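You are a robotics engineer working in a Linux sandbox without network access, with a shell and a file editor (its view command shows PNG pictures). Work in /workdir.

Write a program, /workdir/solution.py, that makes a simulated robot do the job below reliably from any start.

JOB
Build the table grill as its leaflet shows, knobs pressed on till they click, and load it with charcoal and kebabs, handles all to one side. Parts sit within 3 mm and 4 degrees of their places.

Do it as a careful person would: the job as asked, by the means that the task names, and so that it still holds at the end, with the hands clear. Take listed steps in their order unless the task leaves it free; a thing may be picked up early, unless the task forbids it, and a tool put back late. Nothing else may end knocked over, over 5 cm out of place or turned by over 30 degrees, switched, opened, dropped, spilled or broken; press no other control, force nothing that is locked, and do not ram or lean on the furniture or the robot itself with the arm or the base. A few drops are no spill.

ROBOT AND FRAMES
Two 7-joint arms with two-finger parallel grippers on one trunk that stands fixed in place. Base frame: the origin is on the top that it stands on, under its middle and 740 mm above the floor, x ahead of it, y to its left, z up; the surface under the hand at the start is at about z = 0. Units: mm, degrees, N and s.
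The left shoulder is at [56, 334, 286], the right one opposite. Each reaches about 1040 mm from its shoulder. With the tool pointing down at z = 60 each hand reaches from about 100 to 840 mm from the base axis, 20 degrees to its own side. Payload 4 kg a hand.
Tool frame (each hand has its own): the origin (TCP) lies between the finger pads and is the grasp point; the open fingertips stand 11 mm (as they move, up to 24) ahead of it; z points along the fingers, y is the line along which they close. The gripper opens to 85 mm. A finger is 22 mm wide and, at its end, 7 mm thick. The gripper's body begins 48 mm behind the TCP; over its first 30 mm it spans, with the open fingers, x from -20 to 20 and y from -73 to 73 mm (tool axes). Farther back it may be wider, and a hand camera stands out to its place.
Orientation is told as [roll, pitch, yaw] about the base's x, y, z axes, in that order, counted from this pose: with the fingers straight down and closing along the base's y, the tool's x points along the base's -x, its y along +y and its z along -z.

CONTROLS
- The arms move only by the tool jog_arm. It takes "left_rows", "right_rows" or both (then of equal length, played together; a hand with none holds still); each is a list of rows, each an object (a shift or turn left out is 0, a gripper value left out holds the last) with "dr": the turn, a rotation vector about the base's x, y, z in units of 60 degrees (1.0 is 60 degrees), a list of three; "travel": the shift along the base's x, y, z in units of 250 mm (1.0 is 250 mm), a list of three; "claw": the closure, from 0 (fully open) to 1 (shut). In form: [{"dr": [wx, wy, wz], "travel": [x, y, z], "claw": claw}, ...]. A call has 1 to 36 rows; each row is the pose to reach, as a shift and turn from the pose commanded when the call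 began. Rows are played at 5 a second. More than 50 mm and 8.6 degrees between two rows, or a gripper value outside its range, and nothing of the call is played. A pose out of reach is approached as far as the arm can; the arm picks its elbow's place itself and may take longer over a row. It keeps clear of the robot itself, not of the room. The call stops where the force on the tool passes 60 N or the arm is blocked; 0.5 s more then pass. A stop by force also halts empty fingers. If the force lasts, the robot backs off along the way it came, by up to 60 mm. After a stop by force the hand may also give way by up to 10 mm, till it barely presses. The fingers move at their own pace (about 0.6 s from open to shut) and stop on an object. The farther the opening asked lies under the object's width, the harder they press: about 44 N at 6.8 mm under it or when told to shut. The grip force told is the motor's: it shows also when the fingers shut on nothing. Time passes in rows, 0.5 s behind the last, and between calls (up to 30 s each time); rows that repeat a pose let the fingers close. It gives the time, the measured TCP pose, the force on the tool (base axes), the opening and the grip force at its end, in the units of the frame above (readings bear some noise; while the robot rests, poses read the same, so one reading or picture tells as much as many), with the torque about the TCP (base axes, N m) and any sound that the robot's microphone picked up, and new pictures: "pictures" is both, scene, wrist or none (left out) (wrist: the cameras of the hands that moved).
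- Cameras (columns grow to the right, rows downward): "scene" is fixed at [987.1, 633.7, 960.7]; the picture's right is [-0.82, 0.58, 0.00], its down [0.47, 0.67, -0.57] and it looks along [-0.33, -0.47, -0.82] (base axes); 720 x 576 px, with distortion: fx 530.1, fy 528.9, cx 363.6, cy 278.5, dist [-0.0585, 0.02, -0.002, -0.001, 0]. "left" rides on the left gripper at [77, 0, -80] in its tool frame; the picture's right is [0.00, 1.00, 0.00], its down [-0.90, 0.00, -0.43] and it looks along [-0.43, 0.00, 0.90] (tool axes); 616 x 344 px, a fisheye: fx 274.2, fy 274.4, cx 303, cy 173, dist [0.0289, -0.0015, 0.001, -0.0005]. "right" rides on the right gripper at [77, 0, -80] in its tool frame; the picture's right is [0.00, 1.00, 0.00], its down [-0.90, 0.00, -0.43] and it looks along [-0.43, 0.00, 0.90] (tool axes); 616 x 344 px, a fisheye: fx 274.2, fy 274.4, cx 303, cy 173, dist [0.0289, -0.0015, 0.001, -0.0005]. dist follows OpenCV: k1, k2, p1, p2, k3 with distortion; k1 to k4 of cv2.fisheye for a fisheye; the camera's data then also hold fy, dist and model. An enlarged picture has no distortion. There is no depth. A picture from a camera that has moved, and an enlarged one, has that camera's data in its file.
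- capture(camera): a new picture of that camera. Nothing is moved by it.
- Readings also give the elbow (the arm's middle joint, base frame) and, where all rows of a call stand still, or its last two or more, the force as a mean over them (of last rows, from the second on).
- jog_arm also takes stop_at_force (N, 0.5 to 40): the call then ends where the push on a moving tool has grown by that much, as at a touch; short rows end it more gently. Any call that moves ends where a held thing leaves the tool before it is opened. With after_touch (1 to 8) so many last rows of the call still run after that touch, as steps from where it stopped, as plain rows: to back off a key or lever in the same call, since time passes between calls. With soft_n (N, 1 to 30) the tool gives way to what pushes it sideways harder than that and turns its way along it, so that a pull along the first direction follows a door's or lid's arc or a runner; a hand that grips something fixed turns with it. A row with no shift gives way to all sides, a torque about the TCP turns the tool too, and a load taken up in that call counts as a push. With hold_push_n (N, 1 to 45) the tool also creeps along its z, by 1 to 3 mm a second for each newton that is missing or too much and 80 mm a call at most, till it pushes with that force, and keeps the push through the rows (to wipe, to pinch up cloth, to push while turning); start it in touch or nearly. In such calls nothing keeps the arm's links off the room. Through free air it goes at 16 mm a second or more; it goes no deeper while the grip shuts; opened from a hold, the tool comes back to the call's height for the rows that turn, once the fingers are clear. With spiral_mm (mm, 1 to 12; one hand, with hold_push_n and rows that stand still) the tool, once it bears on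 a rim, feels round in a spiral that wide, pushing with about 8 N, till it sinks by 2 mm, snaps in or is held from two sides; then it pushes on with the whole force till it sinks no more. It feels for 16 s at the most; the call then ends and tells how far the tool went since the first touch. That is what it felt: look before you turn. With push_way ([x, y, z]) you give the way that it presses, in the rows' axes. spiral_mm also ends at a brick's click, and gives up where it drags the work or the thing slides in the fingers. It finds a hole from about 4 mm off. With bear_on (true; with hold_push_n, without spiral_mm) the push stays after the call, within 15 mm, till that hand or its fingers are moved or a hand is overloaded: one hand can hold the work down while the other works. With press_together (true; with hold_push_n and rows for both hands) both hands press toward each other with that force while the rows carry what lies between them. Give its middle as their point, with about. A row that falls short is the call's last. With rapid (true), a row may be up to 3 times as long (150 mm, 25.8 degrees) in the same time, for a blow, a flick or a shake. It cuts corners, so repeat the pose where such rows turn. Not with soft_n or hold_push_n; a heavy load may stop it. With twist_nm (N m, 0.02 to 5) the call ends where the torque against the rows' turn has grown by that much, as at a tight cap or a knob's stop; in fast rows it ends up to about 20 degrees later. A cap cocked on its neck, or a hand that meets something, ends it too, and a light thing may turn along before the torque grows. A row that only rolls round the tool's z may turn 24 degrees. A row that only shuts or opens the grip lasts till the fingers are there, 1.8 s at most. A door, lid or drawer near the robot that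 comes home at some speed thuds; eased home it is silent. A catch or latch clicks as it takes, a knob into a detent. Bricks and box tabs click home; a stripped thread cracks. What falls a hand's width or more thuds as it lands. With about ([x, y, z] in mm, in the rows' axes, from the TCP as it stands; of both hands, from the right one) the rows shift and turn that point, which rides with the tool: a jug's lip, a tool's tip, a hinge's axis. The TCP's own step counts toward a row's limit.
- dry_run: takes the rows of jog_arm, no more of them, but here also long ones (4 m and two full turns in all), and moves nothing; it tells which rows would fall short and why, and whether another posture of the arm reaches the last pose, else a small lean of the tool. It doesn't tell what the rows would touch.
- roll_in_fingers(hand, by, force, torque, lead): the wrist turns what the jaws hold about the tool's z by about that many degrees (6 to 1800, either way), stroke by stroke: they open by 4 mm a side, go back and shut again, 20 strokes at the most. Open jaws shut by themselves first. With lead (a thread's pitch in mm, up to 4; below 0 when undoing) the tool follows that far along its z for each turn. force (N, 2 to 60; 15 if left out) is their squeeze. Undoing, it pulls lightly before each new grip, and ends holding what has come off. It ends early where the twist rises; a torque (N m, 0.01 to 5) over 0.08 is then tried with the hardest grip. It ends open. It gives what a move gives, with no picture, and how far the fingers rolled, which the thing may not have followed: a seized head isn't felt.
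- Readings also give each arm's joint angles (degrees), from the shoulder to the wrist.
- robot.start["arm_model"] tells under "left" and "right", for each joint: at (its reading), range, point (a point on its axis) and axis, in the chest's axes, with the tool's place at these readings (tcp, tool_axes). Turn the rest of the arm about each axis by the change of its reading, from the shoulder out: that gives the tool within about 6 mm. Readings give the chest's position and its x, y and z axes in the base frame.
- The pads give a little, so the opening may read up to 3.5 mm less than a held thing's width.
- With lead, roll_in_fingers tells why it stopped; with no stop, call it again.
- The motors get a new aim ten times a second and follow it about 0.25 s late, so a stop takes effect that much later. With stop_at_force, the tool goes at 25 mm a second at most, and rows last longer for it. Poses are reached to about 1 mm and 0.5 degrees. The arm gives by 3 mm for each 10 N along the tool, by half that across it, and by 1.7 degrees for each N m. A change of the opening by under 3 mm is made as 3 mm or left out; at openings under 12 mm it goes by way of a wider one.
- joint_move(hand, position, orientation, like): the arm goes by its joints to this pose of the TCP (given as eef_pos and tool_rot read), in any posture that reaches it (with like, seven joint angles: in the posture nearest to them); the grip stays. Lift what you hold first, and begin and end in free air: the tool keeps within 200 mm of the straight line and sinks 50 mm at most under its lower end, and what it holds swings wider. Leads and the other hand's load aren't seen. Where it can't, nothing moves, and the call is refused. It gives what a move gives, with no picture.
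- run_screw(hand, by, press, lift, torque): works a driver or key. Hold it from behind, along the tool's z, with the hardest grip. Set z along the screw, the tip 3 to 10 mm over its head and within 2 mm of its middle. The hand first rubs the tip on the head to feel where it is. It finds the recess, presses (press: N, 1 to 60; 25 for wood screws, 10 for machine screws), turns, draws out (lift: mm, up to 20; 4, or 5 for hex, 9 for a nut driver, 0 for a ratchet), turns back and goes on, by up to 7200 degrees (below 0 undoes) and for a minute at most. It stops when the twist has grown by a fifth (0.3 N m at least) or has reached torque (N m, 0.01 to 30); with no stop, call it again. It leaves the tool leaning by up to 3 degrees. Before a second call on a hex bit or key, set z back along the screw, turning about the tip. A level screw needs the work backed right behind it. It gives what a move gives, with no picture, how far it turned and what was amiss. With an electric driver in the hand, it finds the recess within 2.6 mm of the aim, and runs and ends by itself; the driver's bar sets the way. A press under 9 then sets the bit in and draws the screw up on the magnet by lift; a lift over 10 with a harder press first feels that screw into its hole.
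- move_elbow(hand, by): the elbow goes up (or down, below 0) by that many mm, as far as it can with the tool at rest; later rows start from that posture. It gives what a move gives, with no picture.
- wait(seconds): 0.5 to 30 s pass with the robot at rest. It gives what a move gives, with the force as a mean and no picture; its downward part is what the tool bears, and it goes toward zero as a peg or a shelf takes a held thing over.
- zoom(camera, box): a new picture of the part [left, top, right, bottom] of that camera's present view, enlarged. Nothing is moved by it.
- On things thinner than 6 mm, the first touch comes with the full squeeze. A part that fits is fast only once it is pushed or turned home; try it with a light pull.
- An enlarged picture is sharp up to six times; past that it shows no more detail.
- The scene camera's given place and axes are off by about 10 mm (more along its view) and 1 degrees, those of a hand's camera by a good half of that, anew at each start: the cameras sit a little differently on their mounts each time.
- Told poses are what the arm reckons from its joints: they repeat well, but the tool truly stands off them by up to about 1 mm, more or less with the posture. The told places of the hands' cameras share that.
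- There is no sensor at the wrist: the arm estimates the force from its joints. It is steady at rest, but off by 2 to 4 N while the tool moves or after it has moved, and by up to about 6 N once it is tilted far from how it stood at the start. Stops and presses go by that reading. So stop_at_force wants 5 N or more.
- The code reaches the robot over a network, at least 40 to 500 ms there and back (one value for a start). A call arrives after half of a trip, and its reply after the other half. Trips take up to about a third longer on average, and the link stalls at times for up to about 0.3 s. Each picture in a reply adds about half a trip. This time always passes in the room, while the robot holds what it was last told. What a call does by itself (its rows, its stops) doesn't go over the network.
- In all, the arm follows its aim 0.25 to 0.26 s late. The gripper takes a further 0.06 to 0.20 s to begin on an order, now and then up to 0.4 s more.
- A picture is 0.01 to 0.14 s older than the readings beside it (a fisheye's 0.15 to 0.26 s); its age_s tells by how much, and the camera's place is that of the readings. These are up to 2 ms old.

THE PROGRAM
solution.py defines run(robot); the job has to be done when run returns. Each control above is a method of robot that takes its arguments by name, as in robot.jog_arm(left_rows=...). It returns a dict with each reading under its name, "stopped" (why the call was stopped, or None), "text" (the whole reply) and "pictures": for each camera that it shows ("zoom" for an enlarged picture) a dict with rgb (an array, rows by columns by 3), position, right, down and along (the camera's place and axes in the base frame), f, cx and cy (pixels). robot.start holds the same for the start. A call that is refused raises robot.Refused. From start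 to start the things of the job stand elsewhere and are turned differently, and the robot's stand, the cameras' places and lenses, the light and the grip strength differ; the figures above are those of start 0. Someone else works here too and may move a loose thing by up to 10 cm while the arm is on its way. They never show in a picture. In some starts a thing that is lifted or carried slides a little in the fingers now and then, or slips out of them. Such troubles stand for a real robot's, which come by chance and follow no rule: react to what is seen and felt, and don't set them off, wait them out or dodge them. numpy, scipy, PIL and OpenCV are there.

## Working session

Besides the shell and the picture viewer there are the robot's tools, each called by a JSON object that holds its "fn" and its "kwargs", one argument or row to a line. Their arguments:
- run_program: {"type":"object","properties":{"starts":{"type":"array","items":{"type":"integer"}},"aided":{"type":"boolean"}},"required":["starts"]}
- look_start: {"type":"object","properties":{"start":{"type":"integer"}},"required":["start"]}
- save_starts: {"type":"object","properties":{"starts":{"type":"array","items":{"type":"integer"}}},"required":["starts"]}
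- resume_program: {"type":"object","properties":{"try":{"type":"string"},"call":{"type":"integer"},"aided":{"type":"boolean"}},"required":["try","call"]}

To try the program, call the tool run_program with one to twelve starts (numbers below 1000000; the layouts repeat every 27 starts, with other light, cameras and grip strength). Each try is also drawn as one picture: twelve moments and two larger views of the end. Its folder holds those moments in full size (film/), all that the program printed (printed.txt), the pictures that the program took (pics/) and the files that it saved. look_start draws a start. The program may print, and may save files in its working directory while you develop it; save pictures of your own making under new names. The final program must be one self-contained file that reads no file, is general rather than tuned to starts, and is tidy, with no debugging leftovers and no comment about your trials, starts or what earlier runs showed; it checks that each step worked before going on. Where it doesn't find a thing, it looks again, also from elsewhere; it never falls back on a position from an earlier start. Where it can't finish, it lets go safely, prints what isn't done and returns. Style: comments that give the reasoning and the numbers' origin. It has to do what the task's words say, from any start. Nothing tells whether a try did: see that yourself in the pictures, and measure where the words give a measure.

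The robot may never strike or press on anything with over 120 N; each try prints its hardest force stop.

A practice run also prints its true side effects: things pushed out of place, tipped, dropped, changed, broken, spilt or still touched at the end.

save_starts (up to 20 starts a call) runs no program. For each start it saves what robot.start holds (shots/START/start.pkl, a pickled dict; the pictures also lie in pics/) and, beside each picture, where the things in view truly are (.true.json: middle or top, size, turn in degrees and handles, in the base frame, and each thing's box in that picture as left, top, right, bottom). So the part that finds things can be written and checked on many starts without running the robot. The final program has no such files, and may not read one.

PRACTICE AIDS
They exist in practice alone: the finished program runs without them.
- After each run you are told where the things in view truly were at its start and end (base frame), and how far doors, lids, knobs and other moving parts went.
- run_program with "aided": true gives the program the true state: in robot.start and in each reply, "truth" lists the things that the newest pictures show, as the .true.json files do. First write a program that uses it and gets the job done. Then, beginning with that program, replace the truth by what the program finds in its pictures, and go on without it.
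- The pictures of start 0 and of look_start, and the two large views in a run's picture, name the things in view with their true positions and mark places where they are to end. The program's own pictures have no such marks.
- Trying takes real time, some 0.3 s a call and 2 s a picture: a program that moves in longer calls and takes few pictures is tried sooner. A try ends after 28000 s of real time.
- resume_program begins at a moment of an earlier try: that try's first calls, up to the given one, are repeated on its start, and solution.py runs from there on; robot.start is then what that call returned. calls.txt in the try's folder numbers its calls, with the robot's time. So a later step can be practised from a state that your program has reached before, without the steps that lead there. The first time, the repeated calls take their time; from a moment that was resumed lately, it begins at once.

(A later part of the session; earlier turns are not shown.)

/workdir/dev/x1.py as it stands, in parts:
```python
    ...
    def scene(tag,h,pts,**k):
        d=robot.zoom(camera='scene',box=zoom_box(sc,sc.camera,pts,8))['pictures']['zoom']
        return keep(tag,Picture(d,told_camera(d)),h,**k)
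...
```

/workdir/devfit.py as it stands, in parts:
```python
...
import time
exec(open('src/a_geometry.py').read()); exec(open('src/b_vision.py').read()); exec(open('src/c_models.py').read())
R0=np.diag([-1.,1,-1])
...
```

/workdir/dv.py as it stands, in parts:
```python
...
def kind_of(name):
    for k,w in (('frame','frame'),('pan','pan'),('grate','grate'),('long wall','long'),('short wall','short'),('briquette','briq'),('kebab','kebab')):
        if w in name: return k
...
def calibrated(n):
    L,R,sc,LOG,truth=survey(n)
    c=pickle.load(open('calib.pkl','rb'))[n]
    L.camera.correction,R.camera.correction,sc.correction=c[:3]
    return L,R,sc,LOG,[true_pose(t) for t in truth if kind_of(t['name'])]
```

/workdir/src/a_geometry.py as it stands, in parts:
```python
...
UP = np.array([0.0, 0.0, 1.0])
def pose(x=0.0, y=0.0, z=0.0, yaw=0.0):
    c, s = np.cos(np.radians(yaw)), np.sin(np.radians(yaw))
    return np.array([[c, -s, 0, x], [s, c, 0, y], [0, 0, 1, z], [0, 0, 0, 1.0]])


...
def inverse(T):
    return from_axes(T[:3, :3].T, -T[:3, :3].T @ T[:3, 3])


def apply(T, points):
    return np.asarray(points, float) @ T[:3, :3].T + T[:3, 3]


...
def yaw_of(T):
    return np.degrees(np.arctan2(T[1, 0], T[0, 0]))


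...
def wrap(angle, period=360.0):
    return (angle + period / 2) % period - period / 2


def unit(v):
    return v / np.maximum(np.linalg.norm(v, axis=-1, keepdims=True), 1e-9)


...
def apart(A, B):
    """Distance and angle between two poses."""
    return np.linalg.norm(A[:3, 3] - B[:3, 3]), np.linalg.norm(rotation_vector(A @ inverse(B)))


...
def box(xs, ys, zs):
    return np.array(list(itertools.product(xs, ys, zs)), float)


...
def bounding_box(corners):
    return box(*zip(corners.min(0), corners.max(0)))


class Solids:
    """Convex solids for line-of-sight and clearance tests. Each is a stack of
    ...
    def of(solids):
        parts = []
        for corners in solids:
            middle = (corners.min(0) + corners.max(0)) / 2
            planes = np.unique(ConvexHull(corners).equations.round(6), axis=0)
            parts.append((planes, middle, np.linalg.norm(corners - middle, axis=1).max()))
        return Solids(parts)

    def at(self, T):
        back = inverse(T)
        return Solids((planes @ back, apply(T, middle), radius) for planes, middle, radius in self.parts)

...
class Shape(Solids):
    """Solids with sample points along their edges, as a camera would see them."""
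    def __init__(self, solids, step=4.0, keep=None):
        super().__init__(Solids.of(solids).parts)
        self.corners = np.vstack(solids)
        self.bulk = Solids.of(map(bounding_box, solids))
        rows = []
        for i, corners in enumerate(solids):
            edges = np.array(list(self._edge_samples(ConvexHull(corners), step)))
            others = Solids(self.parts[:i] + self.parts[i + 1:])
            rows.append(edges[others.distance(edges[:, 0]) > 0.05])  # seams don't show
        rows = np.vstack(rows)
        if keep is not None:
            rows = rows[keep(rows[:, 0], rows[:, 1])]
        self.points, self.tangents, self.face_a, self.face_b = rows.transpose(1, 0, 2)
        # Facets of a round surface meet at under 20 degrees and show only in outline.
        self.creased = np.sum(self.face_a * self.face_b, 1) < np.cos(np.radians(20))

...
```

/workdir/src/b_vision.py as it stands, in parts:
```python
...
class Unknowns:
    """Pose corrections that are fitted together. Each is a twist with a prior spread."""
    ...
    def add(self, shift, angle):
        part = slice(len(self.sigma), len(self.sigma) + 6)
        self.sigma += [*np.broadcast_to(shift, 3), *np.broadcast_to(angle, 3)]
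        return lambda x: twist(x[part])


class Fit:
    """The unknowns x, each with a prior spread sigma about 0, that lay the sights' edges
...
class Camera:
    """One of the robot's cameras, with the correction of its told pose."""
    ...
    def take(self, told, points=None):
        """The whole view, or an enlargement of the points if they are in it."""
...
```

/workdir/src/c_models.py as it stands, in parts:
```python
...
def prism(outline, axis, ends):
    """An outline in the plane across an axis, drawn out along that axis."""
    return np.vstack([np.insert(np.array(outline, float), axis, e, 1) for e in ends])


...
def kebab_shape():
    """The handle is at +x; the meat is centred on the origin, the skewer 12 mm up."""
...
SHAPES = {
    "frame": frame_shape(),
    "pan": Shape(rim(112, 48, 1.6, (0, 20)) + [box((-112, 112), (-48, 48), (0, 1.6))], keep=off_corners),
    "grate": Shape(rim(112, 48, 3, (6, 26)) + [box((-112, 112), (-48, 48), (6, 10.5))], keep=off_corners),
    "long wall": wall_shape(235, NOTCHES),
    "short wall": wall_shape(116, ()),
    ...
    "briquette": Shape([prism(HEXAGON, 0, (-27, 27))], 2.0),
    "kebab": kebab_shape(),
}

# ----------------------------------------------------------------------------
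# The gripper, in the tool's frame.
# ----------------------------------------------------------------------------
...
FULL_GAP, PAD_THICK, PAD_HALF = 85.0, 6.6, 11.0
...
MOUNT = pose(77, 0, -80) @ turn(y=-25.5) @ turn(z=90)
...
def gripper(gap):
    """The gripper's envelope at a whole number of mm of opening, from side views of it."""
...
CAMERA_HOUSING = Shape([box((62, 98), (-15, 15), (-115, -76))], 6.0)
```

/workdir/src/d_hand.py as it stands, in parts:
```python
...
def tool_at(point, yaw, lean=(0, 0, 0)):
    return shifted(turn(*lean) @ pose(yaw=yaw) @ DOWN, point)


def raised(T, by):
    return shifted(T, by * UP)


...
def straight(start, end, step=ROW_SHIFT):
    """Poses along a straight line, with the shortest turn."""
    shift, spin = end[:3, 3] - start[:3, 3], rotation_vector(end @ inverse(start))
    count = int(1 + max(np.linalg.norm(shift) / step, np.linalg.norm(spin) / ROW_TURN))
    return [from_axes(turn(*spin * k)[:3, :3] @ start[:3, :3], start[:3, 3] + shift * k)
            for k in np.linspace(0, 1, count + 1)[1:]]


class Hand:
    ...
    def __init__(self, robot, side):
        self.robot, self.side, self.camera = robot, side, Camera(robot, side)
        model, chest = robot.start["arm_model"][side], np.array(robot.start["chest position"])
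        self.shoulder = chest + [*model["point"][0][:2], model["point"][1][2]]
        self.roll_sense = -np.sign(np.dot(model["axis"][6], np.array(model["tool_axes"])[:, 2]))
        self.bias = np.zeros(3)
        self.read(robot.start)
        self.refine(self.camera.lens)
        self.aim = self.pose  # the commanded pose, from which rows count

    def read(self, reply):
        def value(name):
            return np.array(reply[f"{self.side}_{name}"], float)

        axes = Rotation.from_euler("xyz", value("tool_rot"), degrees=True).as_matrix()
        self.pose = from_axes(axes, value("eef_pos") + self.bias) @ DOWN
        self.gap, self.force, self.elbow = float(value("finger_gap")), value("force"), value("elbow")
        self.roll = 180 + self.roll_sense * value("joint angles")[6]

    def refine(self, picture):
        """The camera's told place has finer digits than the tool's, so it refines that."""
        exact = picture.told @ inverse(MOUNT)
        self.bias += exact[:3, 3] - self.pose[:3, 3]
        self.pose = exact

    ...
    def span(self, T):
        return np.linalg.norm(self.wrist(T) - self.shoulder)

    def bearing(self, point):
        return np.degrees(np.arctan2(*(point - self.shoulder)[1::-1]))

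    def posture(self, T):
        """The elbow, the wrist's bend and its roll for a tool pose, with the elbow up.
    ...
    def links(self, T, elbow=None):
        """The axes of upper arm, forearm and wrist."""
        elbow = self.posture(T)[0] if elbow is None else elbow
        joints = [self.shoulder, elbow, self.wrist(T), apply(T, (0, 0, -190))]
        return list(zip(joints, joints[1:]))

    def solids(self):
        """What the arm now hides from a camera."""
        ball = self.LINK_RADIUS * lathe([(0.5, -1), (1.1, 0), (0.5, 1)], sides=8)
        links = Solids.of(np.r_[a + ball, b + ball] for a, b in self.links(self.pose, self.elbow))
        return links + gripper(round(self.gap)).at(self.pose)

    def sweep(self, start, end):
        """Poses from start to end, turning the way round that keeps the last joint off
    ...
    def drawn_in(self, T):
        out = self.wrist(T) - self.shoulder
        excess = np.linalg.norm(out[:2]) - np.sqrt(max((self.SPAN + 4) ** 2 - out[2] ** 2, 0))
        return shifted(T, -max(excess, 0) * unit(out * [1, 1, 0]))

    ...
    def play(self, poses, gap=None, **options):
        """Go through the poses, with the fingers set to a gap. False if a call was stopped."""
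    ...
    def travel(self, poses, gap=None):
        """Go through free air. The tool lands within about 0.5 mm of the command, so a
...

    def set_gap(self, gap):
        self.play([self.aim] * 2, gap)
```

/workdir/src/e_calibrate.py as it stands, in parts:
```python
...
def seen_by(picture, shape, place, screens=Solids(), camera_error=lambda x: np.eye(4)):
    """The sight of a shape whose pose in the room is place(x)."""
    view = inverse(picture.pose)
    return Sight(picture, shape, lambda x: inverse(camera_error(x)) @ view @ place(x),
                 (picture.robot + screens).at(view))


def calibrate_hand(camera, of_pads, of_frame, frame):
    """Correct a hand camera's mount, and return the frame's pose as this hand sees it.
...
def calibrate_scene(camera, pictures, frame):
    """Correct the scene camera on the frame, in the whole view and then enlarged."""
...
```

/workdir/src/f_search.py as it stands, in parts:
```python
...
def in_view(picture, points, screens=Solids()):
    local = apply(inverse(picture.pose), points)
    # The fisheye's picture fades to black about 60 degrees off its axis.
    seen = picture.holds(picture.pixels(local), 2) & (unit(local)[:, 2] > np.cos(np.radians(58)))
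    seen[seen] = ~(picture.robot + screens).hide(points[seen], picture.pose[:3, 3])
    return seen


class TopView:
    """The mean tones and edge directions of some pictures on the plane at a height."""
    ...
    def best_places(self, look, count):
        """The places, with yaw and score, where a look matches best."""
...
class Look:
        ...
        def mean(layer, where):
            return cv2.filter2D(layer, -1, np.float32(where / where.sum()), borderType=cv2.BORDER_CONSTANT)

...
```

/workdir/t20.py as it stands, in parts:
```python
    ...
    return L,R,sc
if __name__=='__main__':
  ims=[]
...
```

View /workdir/view/a.png

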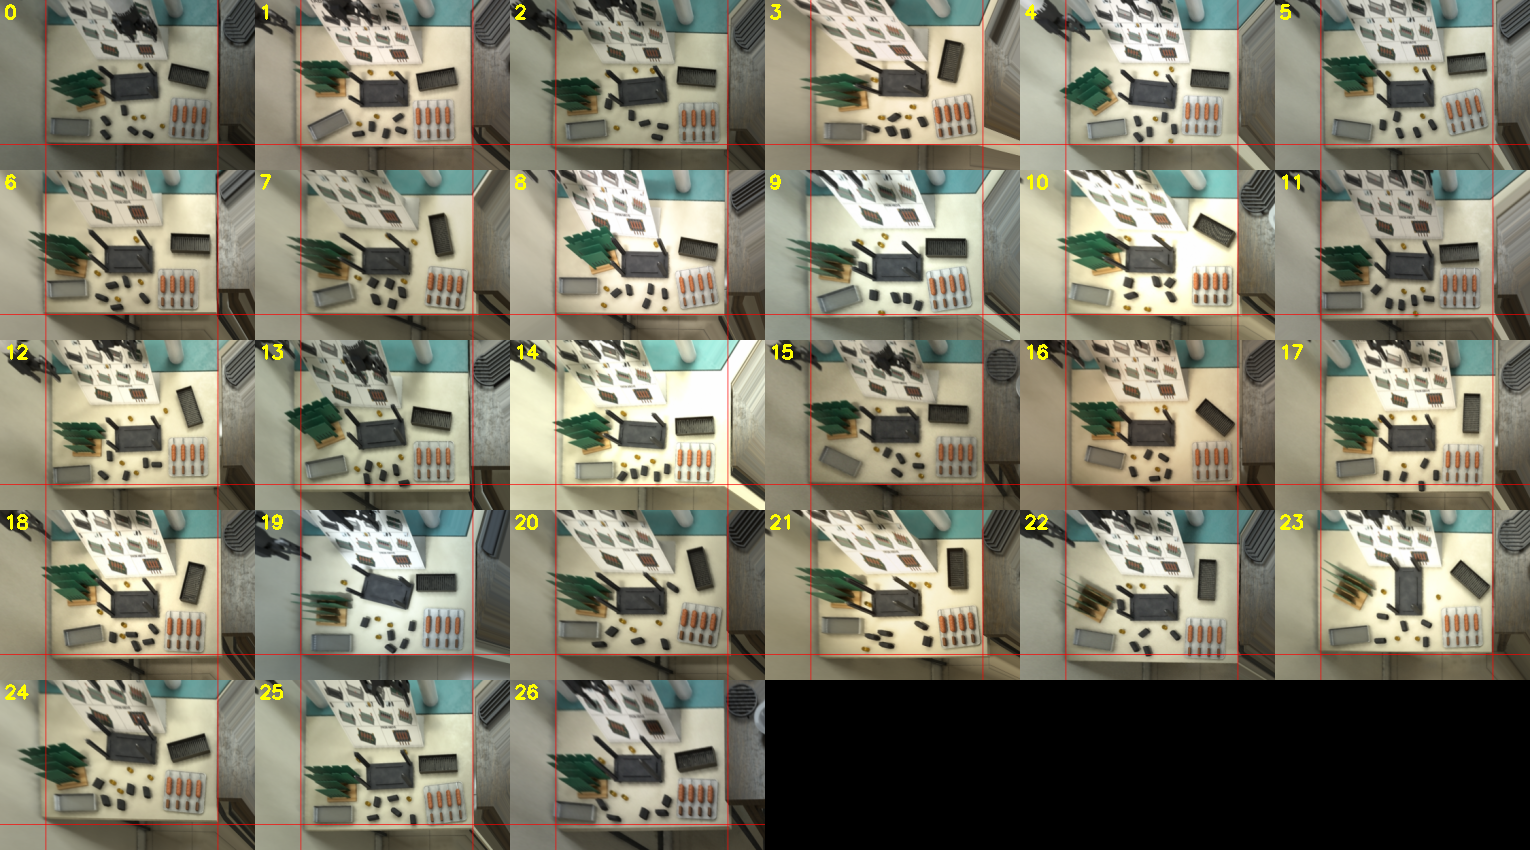

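```bash
cd /workdir && python - <<'E'
s=open('src/c_models.py').read()
s=s.replace('''    "kebab": kebab_shape(),
}''','''    "kebab": kebab_shape(),
    # An A3 sheet leans at 60 degrees on a wedge. Its origin is the middle of its foot.
    "leaflet": Shape([prism([(0, 0), (-148.5, 257), (-148.5, 0)], 1, (-210, 210))], 8.0,
                     lambda p, t: p @ [257, 0, 148.5] > -100),
}''')
open('src/c_models.py','w').write(s)
s=open('src/d_hand.py').read()
s=s.replace('''        self.bias = np.zeros(3)
''','''        self.bias = np.zeros(3)
        self.load, self.hold = None, np.eye(4)  # the part in the fingers, and its pose in the tool
''').replace('''        self.roll = 180 + self.roll_sense * value("joint angles")[6]
''','''        self.roll = 180 + self.roll_sense * value("joint angles")[6]
        if self.load:
            self.load.pose = self.pose @ self.hold
''').replace('''    def set_gap(self, gap):
        self.play([self.aim] * 2, gap)
''','''    def set_gap(self, gap):
        self.play([self.aim] * 2, gap)

    def keep_elbow_up(self):
        """The arm picks its own elbow; clearances are planned with it high."""
        sunk = self.posture(self.pose)[0][2] - self.elbow[2]
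        if sunk > 60:
            self.read(self.robot.move_elbow(hand=self.side, by=float(sunk - 10)))
''')
open('src/d_hand.py','w').write(s)
E
cat > src/g_bench.py <<'E'


# ----------------------------------------------------------------------------
# What the robot knows of the table, and how it moves over it.
# ----------------------------------------------------------------------------
ROOM_WALL = Solids.of([box((-200, 1200), (-700, -440), (0, 1200))])  # along the table's right edge
PARKED = {"left": tool_at((310, 450, 360), 90), "right": tool_at((310, -300, 360), -90)}
LEVEL = np.array([1.0, 1.0, 0.0])


class Trouble(Exception):
    """Something isn't as expected, and the table has to be looked over again."""


class Part:
    def __init__(self, kind, T):
        self.kind, self.shape, self.pose = kind, SHAPES[kind], T
        self.seat = None  # its place on the frame, once it sits there

    def corners(self, T=None):
        return apply(self.pose if T is None else T, bounding_box(self.shape.corners))

    def overlaps(self, other):
        """Whether the middle of one lies in the other's box."""
        return any(Solids.of([a.corners()]).distance(b.corners().mean(0)[None])[0] < 8
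                   for a, b in ((self, other), (other, self)))


class Room:
    """The obstacles for one hand."""

    def __init__(self, hand, parts, other_hand):
        self.hand = hand
        self.solids = sum((p.shape.bulk.at(p.pose) for p in parts), ROOM_WALL + other_hand.solids())
        self.corners = np.vstack([apply(p.pose, p.shape.bulk_corners) for p in parts] + [np.zeros((1, 3))])

    def clearance(self, T, gap, load=None):
        """How far the gripper, its arm and a load (points in the tool's frame) stay from things."""
        body = gripper(round(gap))
        points = apply(T, np.r_[body.points, CAMERA_HOUSING.points])
        if points[np.r_[body.points[:, 2], CAMERA_HOUSING.points[:, 2]] < -20, 2].min() < 10:
            return -1.0  # only the fingers may come down to the table
        if load is not None:
            points = np.r_[points, apply(T, load)]
        axes = np.vstack([np.linspace(a, b, 8) for a, b in self.hand.links(T)[1:]])
        return min(self.solids.distance(points, 25).min(),
                   body.distance(apply(inverse(T), self.corners), 25).min(),
                   self.solids.distance(axes, 80).min() - Hand.LINK_RADIUS)


class Bench:
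    def __init__(self, robot):
        self.hands = [Hand(robot, "left"), Hand(robot, "right")]
        self.scene = Camera(robot, "scene")
        self.parts = []

    def all(self, kind):
        return [p for p in self.parts if p.kind == kind]

    @property
    def frame(self):
        return self.all("frame")[0]

    def move_frame(self, T):
        """What sits on the frame goes with it."""
        change = T @ inverse(self.frame.pose)
        for part in self.parts:
            if part.kind == "frame" or part.seat is not None:
                part.pose = change @ part.pose

    def screens(self, *but):
        return sum((p.shape.at(p.pose) for p in self.parts if p not in but), Solids())

    def other(self, hand):
        return self.hands[hand is self.hands[0]]

    def room(self, hand, *but):
        return Room(hand, [p for p in self.parts if p not in but and p is not hand.load], self.other(hand))

    def picture(self, hand=None, points=None):
        """A picture by a hand's camera or the scene's, enlarged on the points if there are any."""
        if hand:
            picture = hand.camera.take(hand.pose @ MOUNT, points)
            hand.refine(picture)
        else:
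            picture = self.scene.take(self.scene.lens.told, points)
        picture.robot = sum((h.solids() for h in self.hands), Solids())
        return picture

    def route(self, hand, end, gap):
        """Straight up, across at the lowest height that clears everything, and straight down."""
        room, start = self.room(hand), hand.aim
        load = apply(hand.hold, hand.load.shape.points[::3]) if hand.load else None
        best = None
        for height in np.arange(max(start[2, 3], end[2, 3]), 420, 20):
            up, down = (hand.drawn_in(raised(T, height - T[2, 3])) for T in (start, end))
            across = [up, *hand.sweep(up, down)]
            clearance = min(room.clearance(T, max(gap, hand.gap), load) for T in across)
            if best is None or clearance > best[0] + 1:
                rise = [hand.drawn_in(T) for T in straight(start, raised(start, height - start[2, 3]))]
                sink = [hand.drawn_in(T) for T in straight(raised(end, height - end[2, 3]), end)]
                # The arm follows late and so cuts corners, unless their poses are repeated.
                best = clearance, [*rise, *across, *[down] * (height > end[2, 3] + 1), *sink[:-1], end]
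            if clearance > 18:
                break
        if best is None or best[0] < 3:
            raise Trouble("no clear way for the arm")
        return best[1]

    def go(self, hand, end, gap=None):
        """Take a hand to a pose through free air, after parking the other one."""
        self.park(self.other(hand))
        self.drive(hand, end, gap)

    def park(self, *hands):
        for hand in hands:
            if apart(hand.pose, PARKED[hand.side])[0] > 20:
                self.drive(hand, PARKED[hand.side], None)

    def drive(self, hand, end, gap):
        if not hand.travel(self.route(hand, end, hand.gap if gap is None else gap), gap):
            raise Trouble(f"the {hand.side} arm was stopped: {hand.stopped}")
        hand.keep_elbow_up()

    def view(self, hand, target, roll, distance):
        """Point a hand at a target from a distance, leaning it as far as its reach needs."""
        outward = unit((target - hand.shoulder) * LEVEL)
        for lean in range(0, 46, 5):
            T = tool_at(target, hand.bearing(target) + roll, np.cross(outward, UP) * lean) @ pose(z=-distance)
            if hand.span(T) < hand.SPAN - 20 and hand.posture(T)[1] < hand.BEND - 5:
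                break
        self.go(hand, hand.drawn_in(T), None if hand.load else FULL_GAP)
E
python - <<'E'
s=open('/workdir/src/a_geometry.py').read()
s=s.replace('''        self.bulk = Solids.of(map(bounding_box, solids))
''','''        boxes = [bounding_box(s) if boxed else s for s in solids]  # for quick tests of clearance
        self.bulk, self.bulk_corners = Solids.of(boxes), np.vstack(boxes)
''').replace('boxes = [bounding_box(s) if boxed else s for s in solids]','boxes = [bounding_box(s) if len(s) > 8 else s for s in solids]')
open('/workdir/src/a_geometry.py','w').write(s)
E
cat > src/h_survey.py <<'E'


# ----------------------------------------------------------------------------
# Looking the table over.
# ----------------------------------------------------------------------------
# The big and tall parts come first, as they hide the others.
COUNTS = {"long wall": 2, "short wall": 2, "grate": 1, "pan": 1, "kebab": 4, "briquette": 5, "knob": 4}
LIES_AT = {"long wall": 10.0, "short wall": 10.0, "kebab": 4.0}  # on the rack's board and the tray
# Each hand looks down on its half of the table from four spots, turning its camera as it goes.
VIEW_SPOTS = {"left": [(470, 400), (720, 400), (720, 150), (470, 150)],
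              "right": [(470, -260), (720, -260), (720, -50), (470, -50)]}


def fit_shape(shape, T, pictures, screens, shift, angle):
    """The pose near T in which a shape fits the pictures, and that fit."""
    unknowns = Unknowns()
    move = unknowns.add(shift, angle)
    fit = Fit([seen_by(p, shape, lambda x: T @ move(x), screens) for p in pictures], unknowns.sigma)
    return T @ move(fit.x), fit


def best_pictures(pictures, part, screens, count=4):
    """The pictures that show most of a part, and largest."""
    points = apply(part.pose, part.shape.points[::max(1, len(part.shape.points) // 40)])

    def worth(picture):
        distance = np.linalg.norm(picture.pose[:3, 3] - part.pose[:3, 3])
        return in_view(picture, points, screens).mean() ** 2 * picture.focal[0] / distance

    return sorted(pictures, key=worth)[-count:]


class Survey:
    def __init__(self, bench):
        self.bench, self.rounds = bench, 0

    def look_round(self):
        """Pictures of the whole table; each round takes them from other sides."""
        bench, pictures = self.bench, []
        for hand, sense in zip(bench.hands, (1, -1)):
            for k, spot in enumerate(VIEW_SPOTS[hand.side]):
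                roll = 180 + sense * (-110, -40, 40, 110)[(k + self.rounds) % 4]
                aside = 30 * np.array([np.sin(2.4 * self.rounds), np.sin(1.3 * self.rounds)])
                bench.view(hand, np.array([*spot + aside, 20.0]), roll, 260)
                pictures.append(bench.picture(hand))
        self.rounds += 1
        return pictures

    def scene_picture(self):
        self.bench.park(*self.bench.hands)
        return self.bench.picture(None, box(*REACHED_AREA.T, (0, 260)))

    def find(self, kind, count, pictures):
        """Add up to count parts of a kind to the bench, besides those that it knows."""
        bench, look, screens = self.bench, LOOKS[kind], self.bench.screens()
        view = TopView(pictures, screens, REACHED_AREA, look.height, look.tone)
        rated = []
        for x, y, yaw, score in view.best_places(look, 3 * count + 5):
            for way in (0, 180) if kind == "kebab" else (0,):
                part = Part(kind, pose(x, y, LIES_AT.get(kind, 0), yaw + way))
                if score > 0.25 and not any(map(part.overlaps, bench.parts)):
                    spin = 0 if kind == "knob" else np.degrees(3 / look.half[0])
                    part.pose, fit = fit_shape(part.shape, part.pose, best_pictures(pictures, part, screens),
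                                               screens, (3, 3, 0), (0, 0, spin))
                    part.rating = score, fit.support
                    rated.append((np.sqrt(score) * fit.support, part))
        self.rated = rated
        for rating, part in sorted(rated, key=lambda r: -r[0]):
            if count and rating > 0.3 and not any(map(part.overlaps, bench.parts)):
                bench.parts.append(part)
                count -= 1

    def find_leaflet(self, pictures):
        """The leaflet faces away from the robot, somewhere on the table's near half."""
        shape, screens, rated = SHAPES["leaflet"], self.bench.screens(), []
        for x, y, yaw in itertools.product((300, 370, 440), range(-200, 401, 80), (-10, 10)):
            T, _ = fit_shape(shape, pose(x, y, 0, yaw), pictures, screens, (30, 35, 2), (0.3, 0.3, 7))
            T, fit = fit_shape(shape, T, pictures, screens, (6, 6, 2), (0.3, 0.3, 1.5))
            rated.append((fit.support * fit.count, fit.support, T))
        _, support, T = max(rated, key=lambda r: r[0])
        if support > 0.5:
            self.bench.parts.append(Part("leaflet", T))

    def calibrate(self):
        """Calibrate all cameras on the frame. Returns the wide pictures taken on the way."""
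        bench, frame, wide = self.bench, self.bench.frame, []
        for hand, rolls in zip(bench.hands[::-1], ((60, 145, 230, 315), (60, 145, 230, 315))):
            close = []
            for roll in sorted(rolls, key=lambda r: r * np.sign(180 - hand.roll)):
                bench.view(hand, apply(frame.pose, (0, 0, 40)), roll, 240)
                close.append(bench.picture(hand, frame.corners()))
                wide.append(bench.picture(hand))
            of_pads = bench.picture(hand, apply(hand.pose, OPEN_PADS.corners))
            frame.pose, fit = calibrate_hand(hand.camera, of_pads, close, frame.pose)
            if min(s.hits.mean() for s in fit.sights) < 0.5:
                raise Trouble(f"the {hand.side} camera doesn't see the frame alike from all sides")
        bench.park(*bench.hands)
        fit = calibrate_scene(bench.scene, [bench.picture(), bench.picture(None, frame.corners())], frame.pose)
        if fit.support < 0.5:
            raise Trouble("the scene camera doesn't see the frame where the hands do")
        return wide

    def first_look(self):
        bench = self.bench
        bench.parts = []
        pictures = self.look_round()
        self.find("frame", 1, pictures)
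        if not bench.parts:
            raise Trouble("the frame isn't to be seen")
        pictures += self.calibrate() + [self.scene_picture()]
        self.find_leaflet(pictures[-1:])
        if not bench.all("leaflet"):
            raise Trouble("the leaflet isn't to be seen")
        self.find_loose(pictures)

    def find_loose(self, pictures):
        """Forget where the loose parts were, and find them anew."""
        bench = self.bench
        bench.parts = [p for p in bench.parts if p.kind not in COUNTS or p.seat is not None]
        for kind, count in COUNTS.items():
            if count > len(bench.all(kind)):
                self.find(kind, count - len(bench.all(kind)), pictures)

    def look_again(self):
        self.find_loose(self.look_round() + [self.scene_picture()])
E
cat > t22.py <<'E'
from dv import *
class B(Bench):
    def __init__(s,L,R,sc): s.hands=[L,R];s.scene=sc;s.parts=[]
if __name__=='__main__':
 for n in map(int,sys.argv[1:]):
    L,R,sc,LOG,T=calibrated(n)
    pics=[p for t,p in LOG if t in('survey','scenet')]
    b=B(L,R,sc);s=Survey(b);t0=time.time()
    def rep(k):
        tr=[P for kk,P in T if kk==k];o=''
        for r,p in sorted(s.rated,key=lambda r:-r[0])[:COUNTS.get(k,1)+3]:
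            d=[(np.hypot(*(p.pose-P)[:2,3]),wrap(yaw_of(p.pose)-yaw_of(P),360 if k=='kebab' else 180)) for P in tr];d=min(d) if d else (99,0)
            o+=' %s%.2f/%.2f%s'%('+' if p in b.parts else '',*p.rating,'[%.0f,%.0f]'%d if d[0]<12 else '')
        print(k,n,o)
    s.find('frame',1,pics);rep('frame')
    s.find_leaflet(pics[-1:]);l=b.all('leaflet')[0];print('leaflet',n,l.pose[:3,3],yaw_of(l.pose).round(1))
    for k,c in COUNTS.items(): s.find(k,c,pics);rep(k)
    print('time',n,round(time.time()-t0,1))
    pickle.dump([(p.kind,p.pose) for p in b.parts],open(f'dev/layout{n}.pkl','wb'))
E
(python t22.py 3 7 8 13 15 > /tmp/a & python t22.py 19 22 23 24 26 > /tmp/b; wait); cat /tmp/a /tmp/b | sort | cut -c1-150
```

```text
briquette 13  +0.55/0.95[1,-1] +0.50/0.97[2,-0] +0.58/0.88[1,-2] +0.54/0.89[3,0] +0.47/0.94[3,1] 0.28/0.64 0.26/0.64 0.25/0.65
briquette 15  +0.75/1.00[0,1] +0.58/1.00[1,-1] +0.61/0.92[1,0] +0.57/0.93[1,-1] +0.55/0.89[1,1]
briquette 19  +0.59/0.94[2,0] +0.56/0.93[1,-0] +0.53/0.92[1,0] +0.52/0.90[1,-0] +0.44/0.92[1,-1] 0.34/0.63[10,0] 0.32/0.45
briquette 22  +0.59/0.97[1,-0] +0.61/0.93[2,0] +0.55/0.91[1,1] +0.57/0.87[2,-1] +0.55/0.80[2,0] 0.31/0.63[12,2]
briquette 23  +0.57/1.00[1,-0] +0.57/1.00[1,-1] +0.55/0.99[1,-0] +0.55/0.98[1,0] +0.63/0.88[1,-1] 0.27/0.59
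briquette 24  +0.56/0.99[0,1] +0.54/1.00[1,1] +0.60/0.94[1,-0] +0.61/0.90[0,1] +0.55/0.94[1,0] 0.36/0.71[10,0] 0.31/0.64[12,1]
briquette 26  +0.58/1.00[2,-1] +0.56/1.00[2,0] +0.55/1.00[2,-1] +0.55/0.99[2,-0] +0.53/1.00[1,-0] 0.32/0.23
briquette 3  +0.57/0.99[3,-0] +0.55/1.00[2,0] +0.56/0.99[1,0] +0.53/1.00[3,-0] +0.57/0.94[0,-1] 0.33/0.71[9,0] 0.34/0.53
briquette 7  +0.62/0.99[1,0] +0.59/1.00[1,0] +0.60/0.98[0,0] +0.63/0.92[1,0] +0.55/0.97[0,-1]
briquette 8  +0.59/0.99[2,0] +0.61/0.95[1,0] +0.62/0.91[1,-0] +0.59/0.88[0,5] +0.55/0.88[0,4] 0.26/0.59
frame 13  +0.67/0.88[0,-0] 0.37/0.58 0.37/0.55 0.30/0.35
frame 15  +0.68/0.88[2,-0] 0.38/0.61 0.38/0.55 0.29/0.38
frame 19  +0.63/0.91[1,0] 0.36/0.58 0.37/0.56 0.30/0.28
frame 22  +0.64/0.90[1,0] 0.39/0.57 0.41/0.55 0.32/0.32
frame 23  +0.68/0.88[1,0] 0.35/0.68 0.36/0.58 0.30/0.42
frame 24  +0.63/0.92[0,0] 0.35/0.59 0.38/0.48 0.35/0.49
frame 26  +0.67/0.93[1,0] 0.39/0.65 0.39/0.58 0.31/0.41
frame 3  +0.66/0.88[3,-0] 0.39/0.56 0.39/0.56 0.30/0.41
frame 7  +0.69/0.81[0,-0] 0.39/0.55 0.39/0.51 0.30/0.36
frame 8  +0.67/0.89[2,-0] 0.40/0.59 0.38/0.57 0.33/0.45
grate 13  +0.70/0.93[3,0] 0.37/0.78 0.42/0.67 0.32/0.61
grate 15  +0.72/0.91[2,0] 0.54/0.78 0.38/0.76 0.50/0.65
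grate 19  +0.72/0.85[2,-0] 0.32/0.77 0.42/0.66 0.31/0.69
grate 22  +0.73/0.95[1,0] 0.43/0.85 0.40/0.74 0.36/0.63
grate 23  +0.59/0.96[4,-0] 0.40/0.73 0.30/0.68
grate 24  +0.70/0.88[1,0] 0.55/0.68 0.43/0.65 0.37/0.66
grate 26  +0.76/0.98[3,-0] 0.61/0.80 0.55/0.83 0.41/0.75
grate 3  +0.70/0.88[2,-0] 0.33/0.72 0.38/0.67 0.28/0.66
grate 7  +0.38/0.83[2,0] 0.35/0.75 0.35/0.64 0.28/0.68
grate 8  +0.64/0.90[3,0] 0.44/0.79 0.33/0.65 0.37/0.61
kebab 13  +0.60/0.99[1,-0] +0.59/0.98[0,-0] +0.60/0.97[1,-0] +0.58/0.98[1,-0] 0.60/0.72[1,180] 0.59/0.72[1,180] 0.60/0.72[1,180]
kebab 15  +0.61/0.99[1,0] +0.58/0.98[1,1] +0.57/0.97[1,1] +0.54/0.97[1,1] 0.61/0.73[1,-179] 0.58/0.73[1,-180] 0.54/0.73[1,-179]
kebab 19  +0.62/0.95[1,0] +0.61/0.96[1,0] +0.60/0.96[1,0] +0.58/0.95[1,0] 0.62/0.73[1,-180] 0.61/0.71[1,-180] 0.60/0.71[1,-180]
kebab 22  +0.59/1.00[1,0] +0.61/0.96[1,1] +0.58/0.97[1,0] +0.58/0.97[1,0] 0.61/0.71[0,-179] 0.58/0.73[1,-180] 0.59/0.72[1,-180]
kebab 23  +0.58/0.98[1,0] +0.59/0.97[1,0] +0.58/0.96[1,0] +0.59/0.95[1,1] 0.59/0.72[1,-180] 0.58/0.73[1,-180] 0.58/0.72[1,-180]
kebab 24  +0.58/0.97[1,-0] +0.59/0.97[1,-0] +0.57/0.97[1,-0] +0.57/0.97[1,-0] 0.57/0.73[0,180] 0.59/0.72[1,-180] 0.58/0.70[1,-180]
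kebab 26  +0.59/0.96[2,-0] +0.56/0.98[2,-0] +0.56/0.97[2,-0] +0.56/0.95[2,-0] 0.59/0.75[2,180] 0.56/0.74[2,180] 0.56/0.73[2,180]
kebab 3  +0.54/0.93[1,-0] +0.56/0.90[2,-0] +0.54/0.92[2,-0] +0.54/0.89[2,-0] 0.54/0.72[0,180] 0.56/0.69[1,180] 0.54/0.70[1,180]
kebab 7  +0.55/0.93[1,0] +0.54/0.92[1,0] +0.54/0.92[1,0] +0.53/0.92[1,0] 0.55/0.70[1,-180] 0.54/0.69[1,-180] 0.54/0.67[1,-180]
kebab 8  +0.58/0.99[2,-0] +0.58/0.98[1,-0] +0.57/0.99[1,-0] +0.57/0.98[2,-0] 0.57/0.77[2,180] 0.58/0.73[2,180] 0.58/0.72[1,-180]
knob 13  +0.53/0.98 +0.51/0.98 +0.49/0.94 +0.44/0.89
knob 15  +0.55/1.00 +0.49/0.95 +0.45/0.99 +0.46/0.93
knob 19  +0.46/0.96 +0.49/0.93 +0.34/0.93 +0.37/0.87
knob 22  +0.56/0.99 +0.48/0.96 +0.42/0.97 +0.45/0.92
knob 23  +0.54/1.00 +0.52/1.00 +0.53/0.94 +0.47/0.97
knob 24  +0.48/1.00 +0.47/1.00 +0.46/0.97 +0.42/1.00
knob 26  +0.54/0.97 +0.48/1.00 +0.49/0.99 +0.46/1.00
knob 3  +0.46/0.97 +0.47/0.95 +0.42/1.00 +0.36/0.91
knob 7  +0.49/1.00 +0.49/0.99 +0.47/0.99 +0.49/0.93
knob 8  +0.56/0.97 +0.48/1.00 +0.45/0.93 +0.43/0.94
leaflet 13 [363.62 182.2   -0.15] -3.1
leaflet 15 [359.95  92.42  -0.73] -4.6
leaflet 19 [336.32  64.63  -2.53] 0.3
leaflet 22 [397.63 106.41   5.35] -1.0
leaflet 23 [355.18 282.36   1.27] -2.8
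leaflet 24 [400.24 327.19   0.56] 4.2
leaflet 26 [335.32  85.86  -0.66] 0.7
leaflet 3 [355.23  31.86   4.46] 0.0
leaflet 7 [344.19 222.19  -1.6 ] -3.0
leaflet 8 [377.43 176.56  -2.45] -3.0
long wall 13  +0.45/0.85[3,0] +0.31/0.89[2,0] 0.38/0.68 0.39/0.65 0.30/0.61
long wall 15  +0.51/0.84[1,-0] +0.43/0.89[1,-0] 0.38/0.74 0.42/0.69 0.37/0.56
long wall 19  +0.48/0.87[1,0] +0.49/0.83[1,-0] 0.30/0.56 0.37/0.46 0.37/0.45
long wall 22  +0.50/0.88[2,0] +0.48/0.83[2,1] 0.46/0.61 0.40/0.53 0.31/0.59
long wall 23  +0.54/0.96[2,0] +0.55/0.88[1,0] 0.36/0.49 0.35/0.46 0.38/0.42
long wall 24  +0.49/0.96[1,-0] +0.54/0.82[1,-1] 0.43/0.67 0.38/0.56 0.31/0.60
long wall 26  +0.55/0.94[1,-0] +0.50/0.89[1,-0] 0.36/0.56 0.35/0.55 0.29/0.56
long wall 3  +0.56/0.95[2,-0] +0.51/0.87[4,0] 0.39/0.65 0.29/0.63 0.39/0.52
long wall 7  +0.52/0.88[2,0] +0.56/0.78[2,-0] 0.37/0.56 0.30/0.60 0.35/0.55
long wall 8  +0.43/0.77[1,-0] +0.33/0.88[1,-0] 0.33/0.70 0.39/0.56 0.32/0.57
pan 13  +0.61/0.69[4,0] 0.37/0.69 0.37/0.64 0.36/0.56
pan 15  +0.65/0.87[4,-0] 0.36/0.69 0.38/0.52 0.39/0.46
pan 19  +0.58/0.90[5,0] 0.44/0.66 0.41/0.64 0.40/0.64
pan 22  +0.62/0.87[3,0] 0.47/0.75 0.38/0.75 0.37/0.74
pan 23  +0.60/0.94[5,1] 0.35/0.73 0.35/0.70 0.35/0.65
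pan 24  +0.61/0.79[3,1] 0.37/0.69 0.38/0.67 0.37/0.62
pan 26  +0.62/0.91[2,0] 0.39/0.70 0.35/0.72 0.36/0.54
pan 3  +0.58/0.90[3,-0] 0.37/0.65 0.35/0.62 0.37/0.57
pan 7  +0.58/0.92[2,-0] 0.42/0.72 0.36/0.65 0.35/0.66
pan 8  +0.60/0.64[3,0] 0.55/0.62 0.37/0.69 0.38/0.68
short wall 13  +0.49/0.94[2,0] +0.41/0.85[2,0] 0.25/0.69 0.25/0.57 0.26/0.47
short wall 15  +0.58/0.93[1,-0] +0.55/0.81[2,-0] 0.25/0.64 0.28/0.56 0.26/0.52
short wall 19  +0.52/0.95[2,0] +0.58/0.82[2,1] 0.27/0.71
short wall 22  +0.63/0.86[2,0] +0.51/0.95[2,1] 0.34/0.81 0.27/0.57
short wall 23  +0.61/0.92[2,1] +0.53/0.86[1,1] 0.30/0.82 0.29/0.80 0.26/0.53
short wall 24  +0.54/0.92[1,1] +0.52/0.90[1,-0] 0.46/0.63 0.27/0.50
short wall 26  +0.59/0.95[2,-0] +0.54/0.92[1,1] 0.26/0.84 0.30/0.75
short wall 3  +0.55/0.91[1,-0] +0.57/0.88[2,0] 0.25/0.61 0.27/0.53 0.28/0.47
short wall 7  +0.53/0.93[2,-1] +0.56/0.88[1,-0] 0.28/0.84 0.28/0.73 0.28/0.63
short wall 8  +0.41/0.96[1,-0] +0.49/0.85[1,0]
time 13 30.1
time 15 31.4
time 19 32.1
time 22 29.9
time 23 29.0
time 24 31.9
time 26 32.0
time 3 32.0
time 7 30.2
time 8 31.1
```

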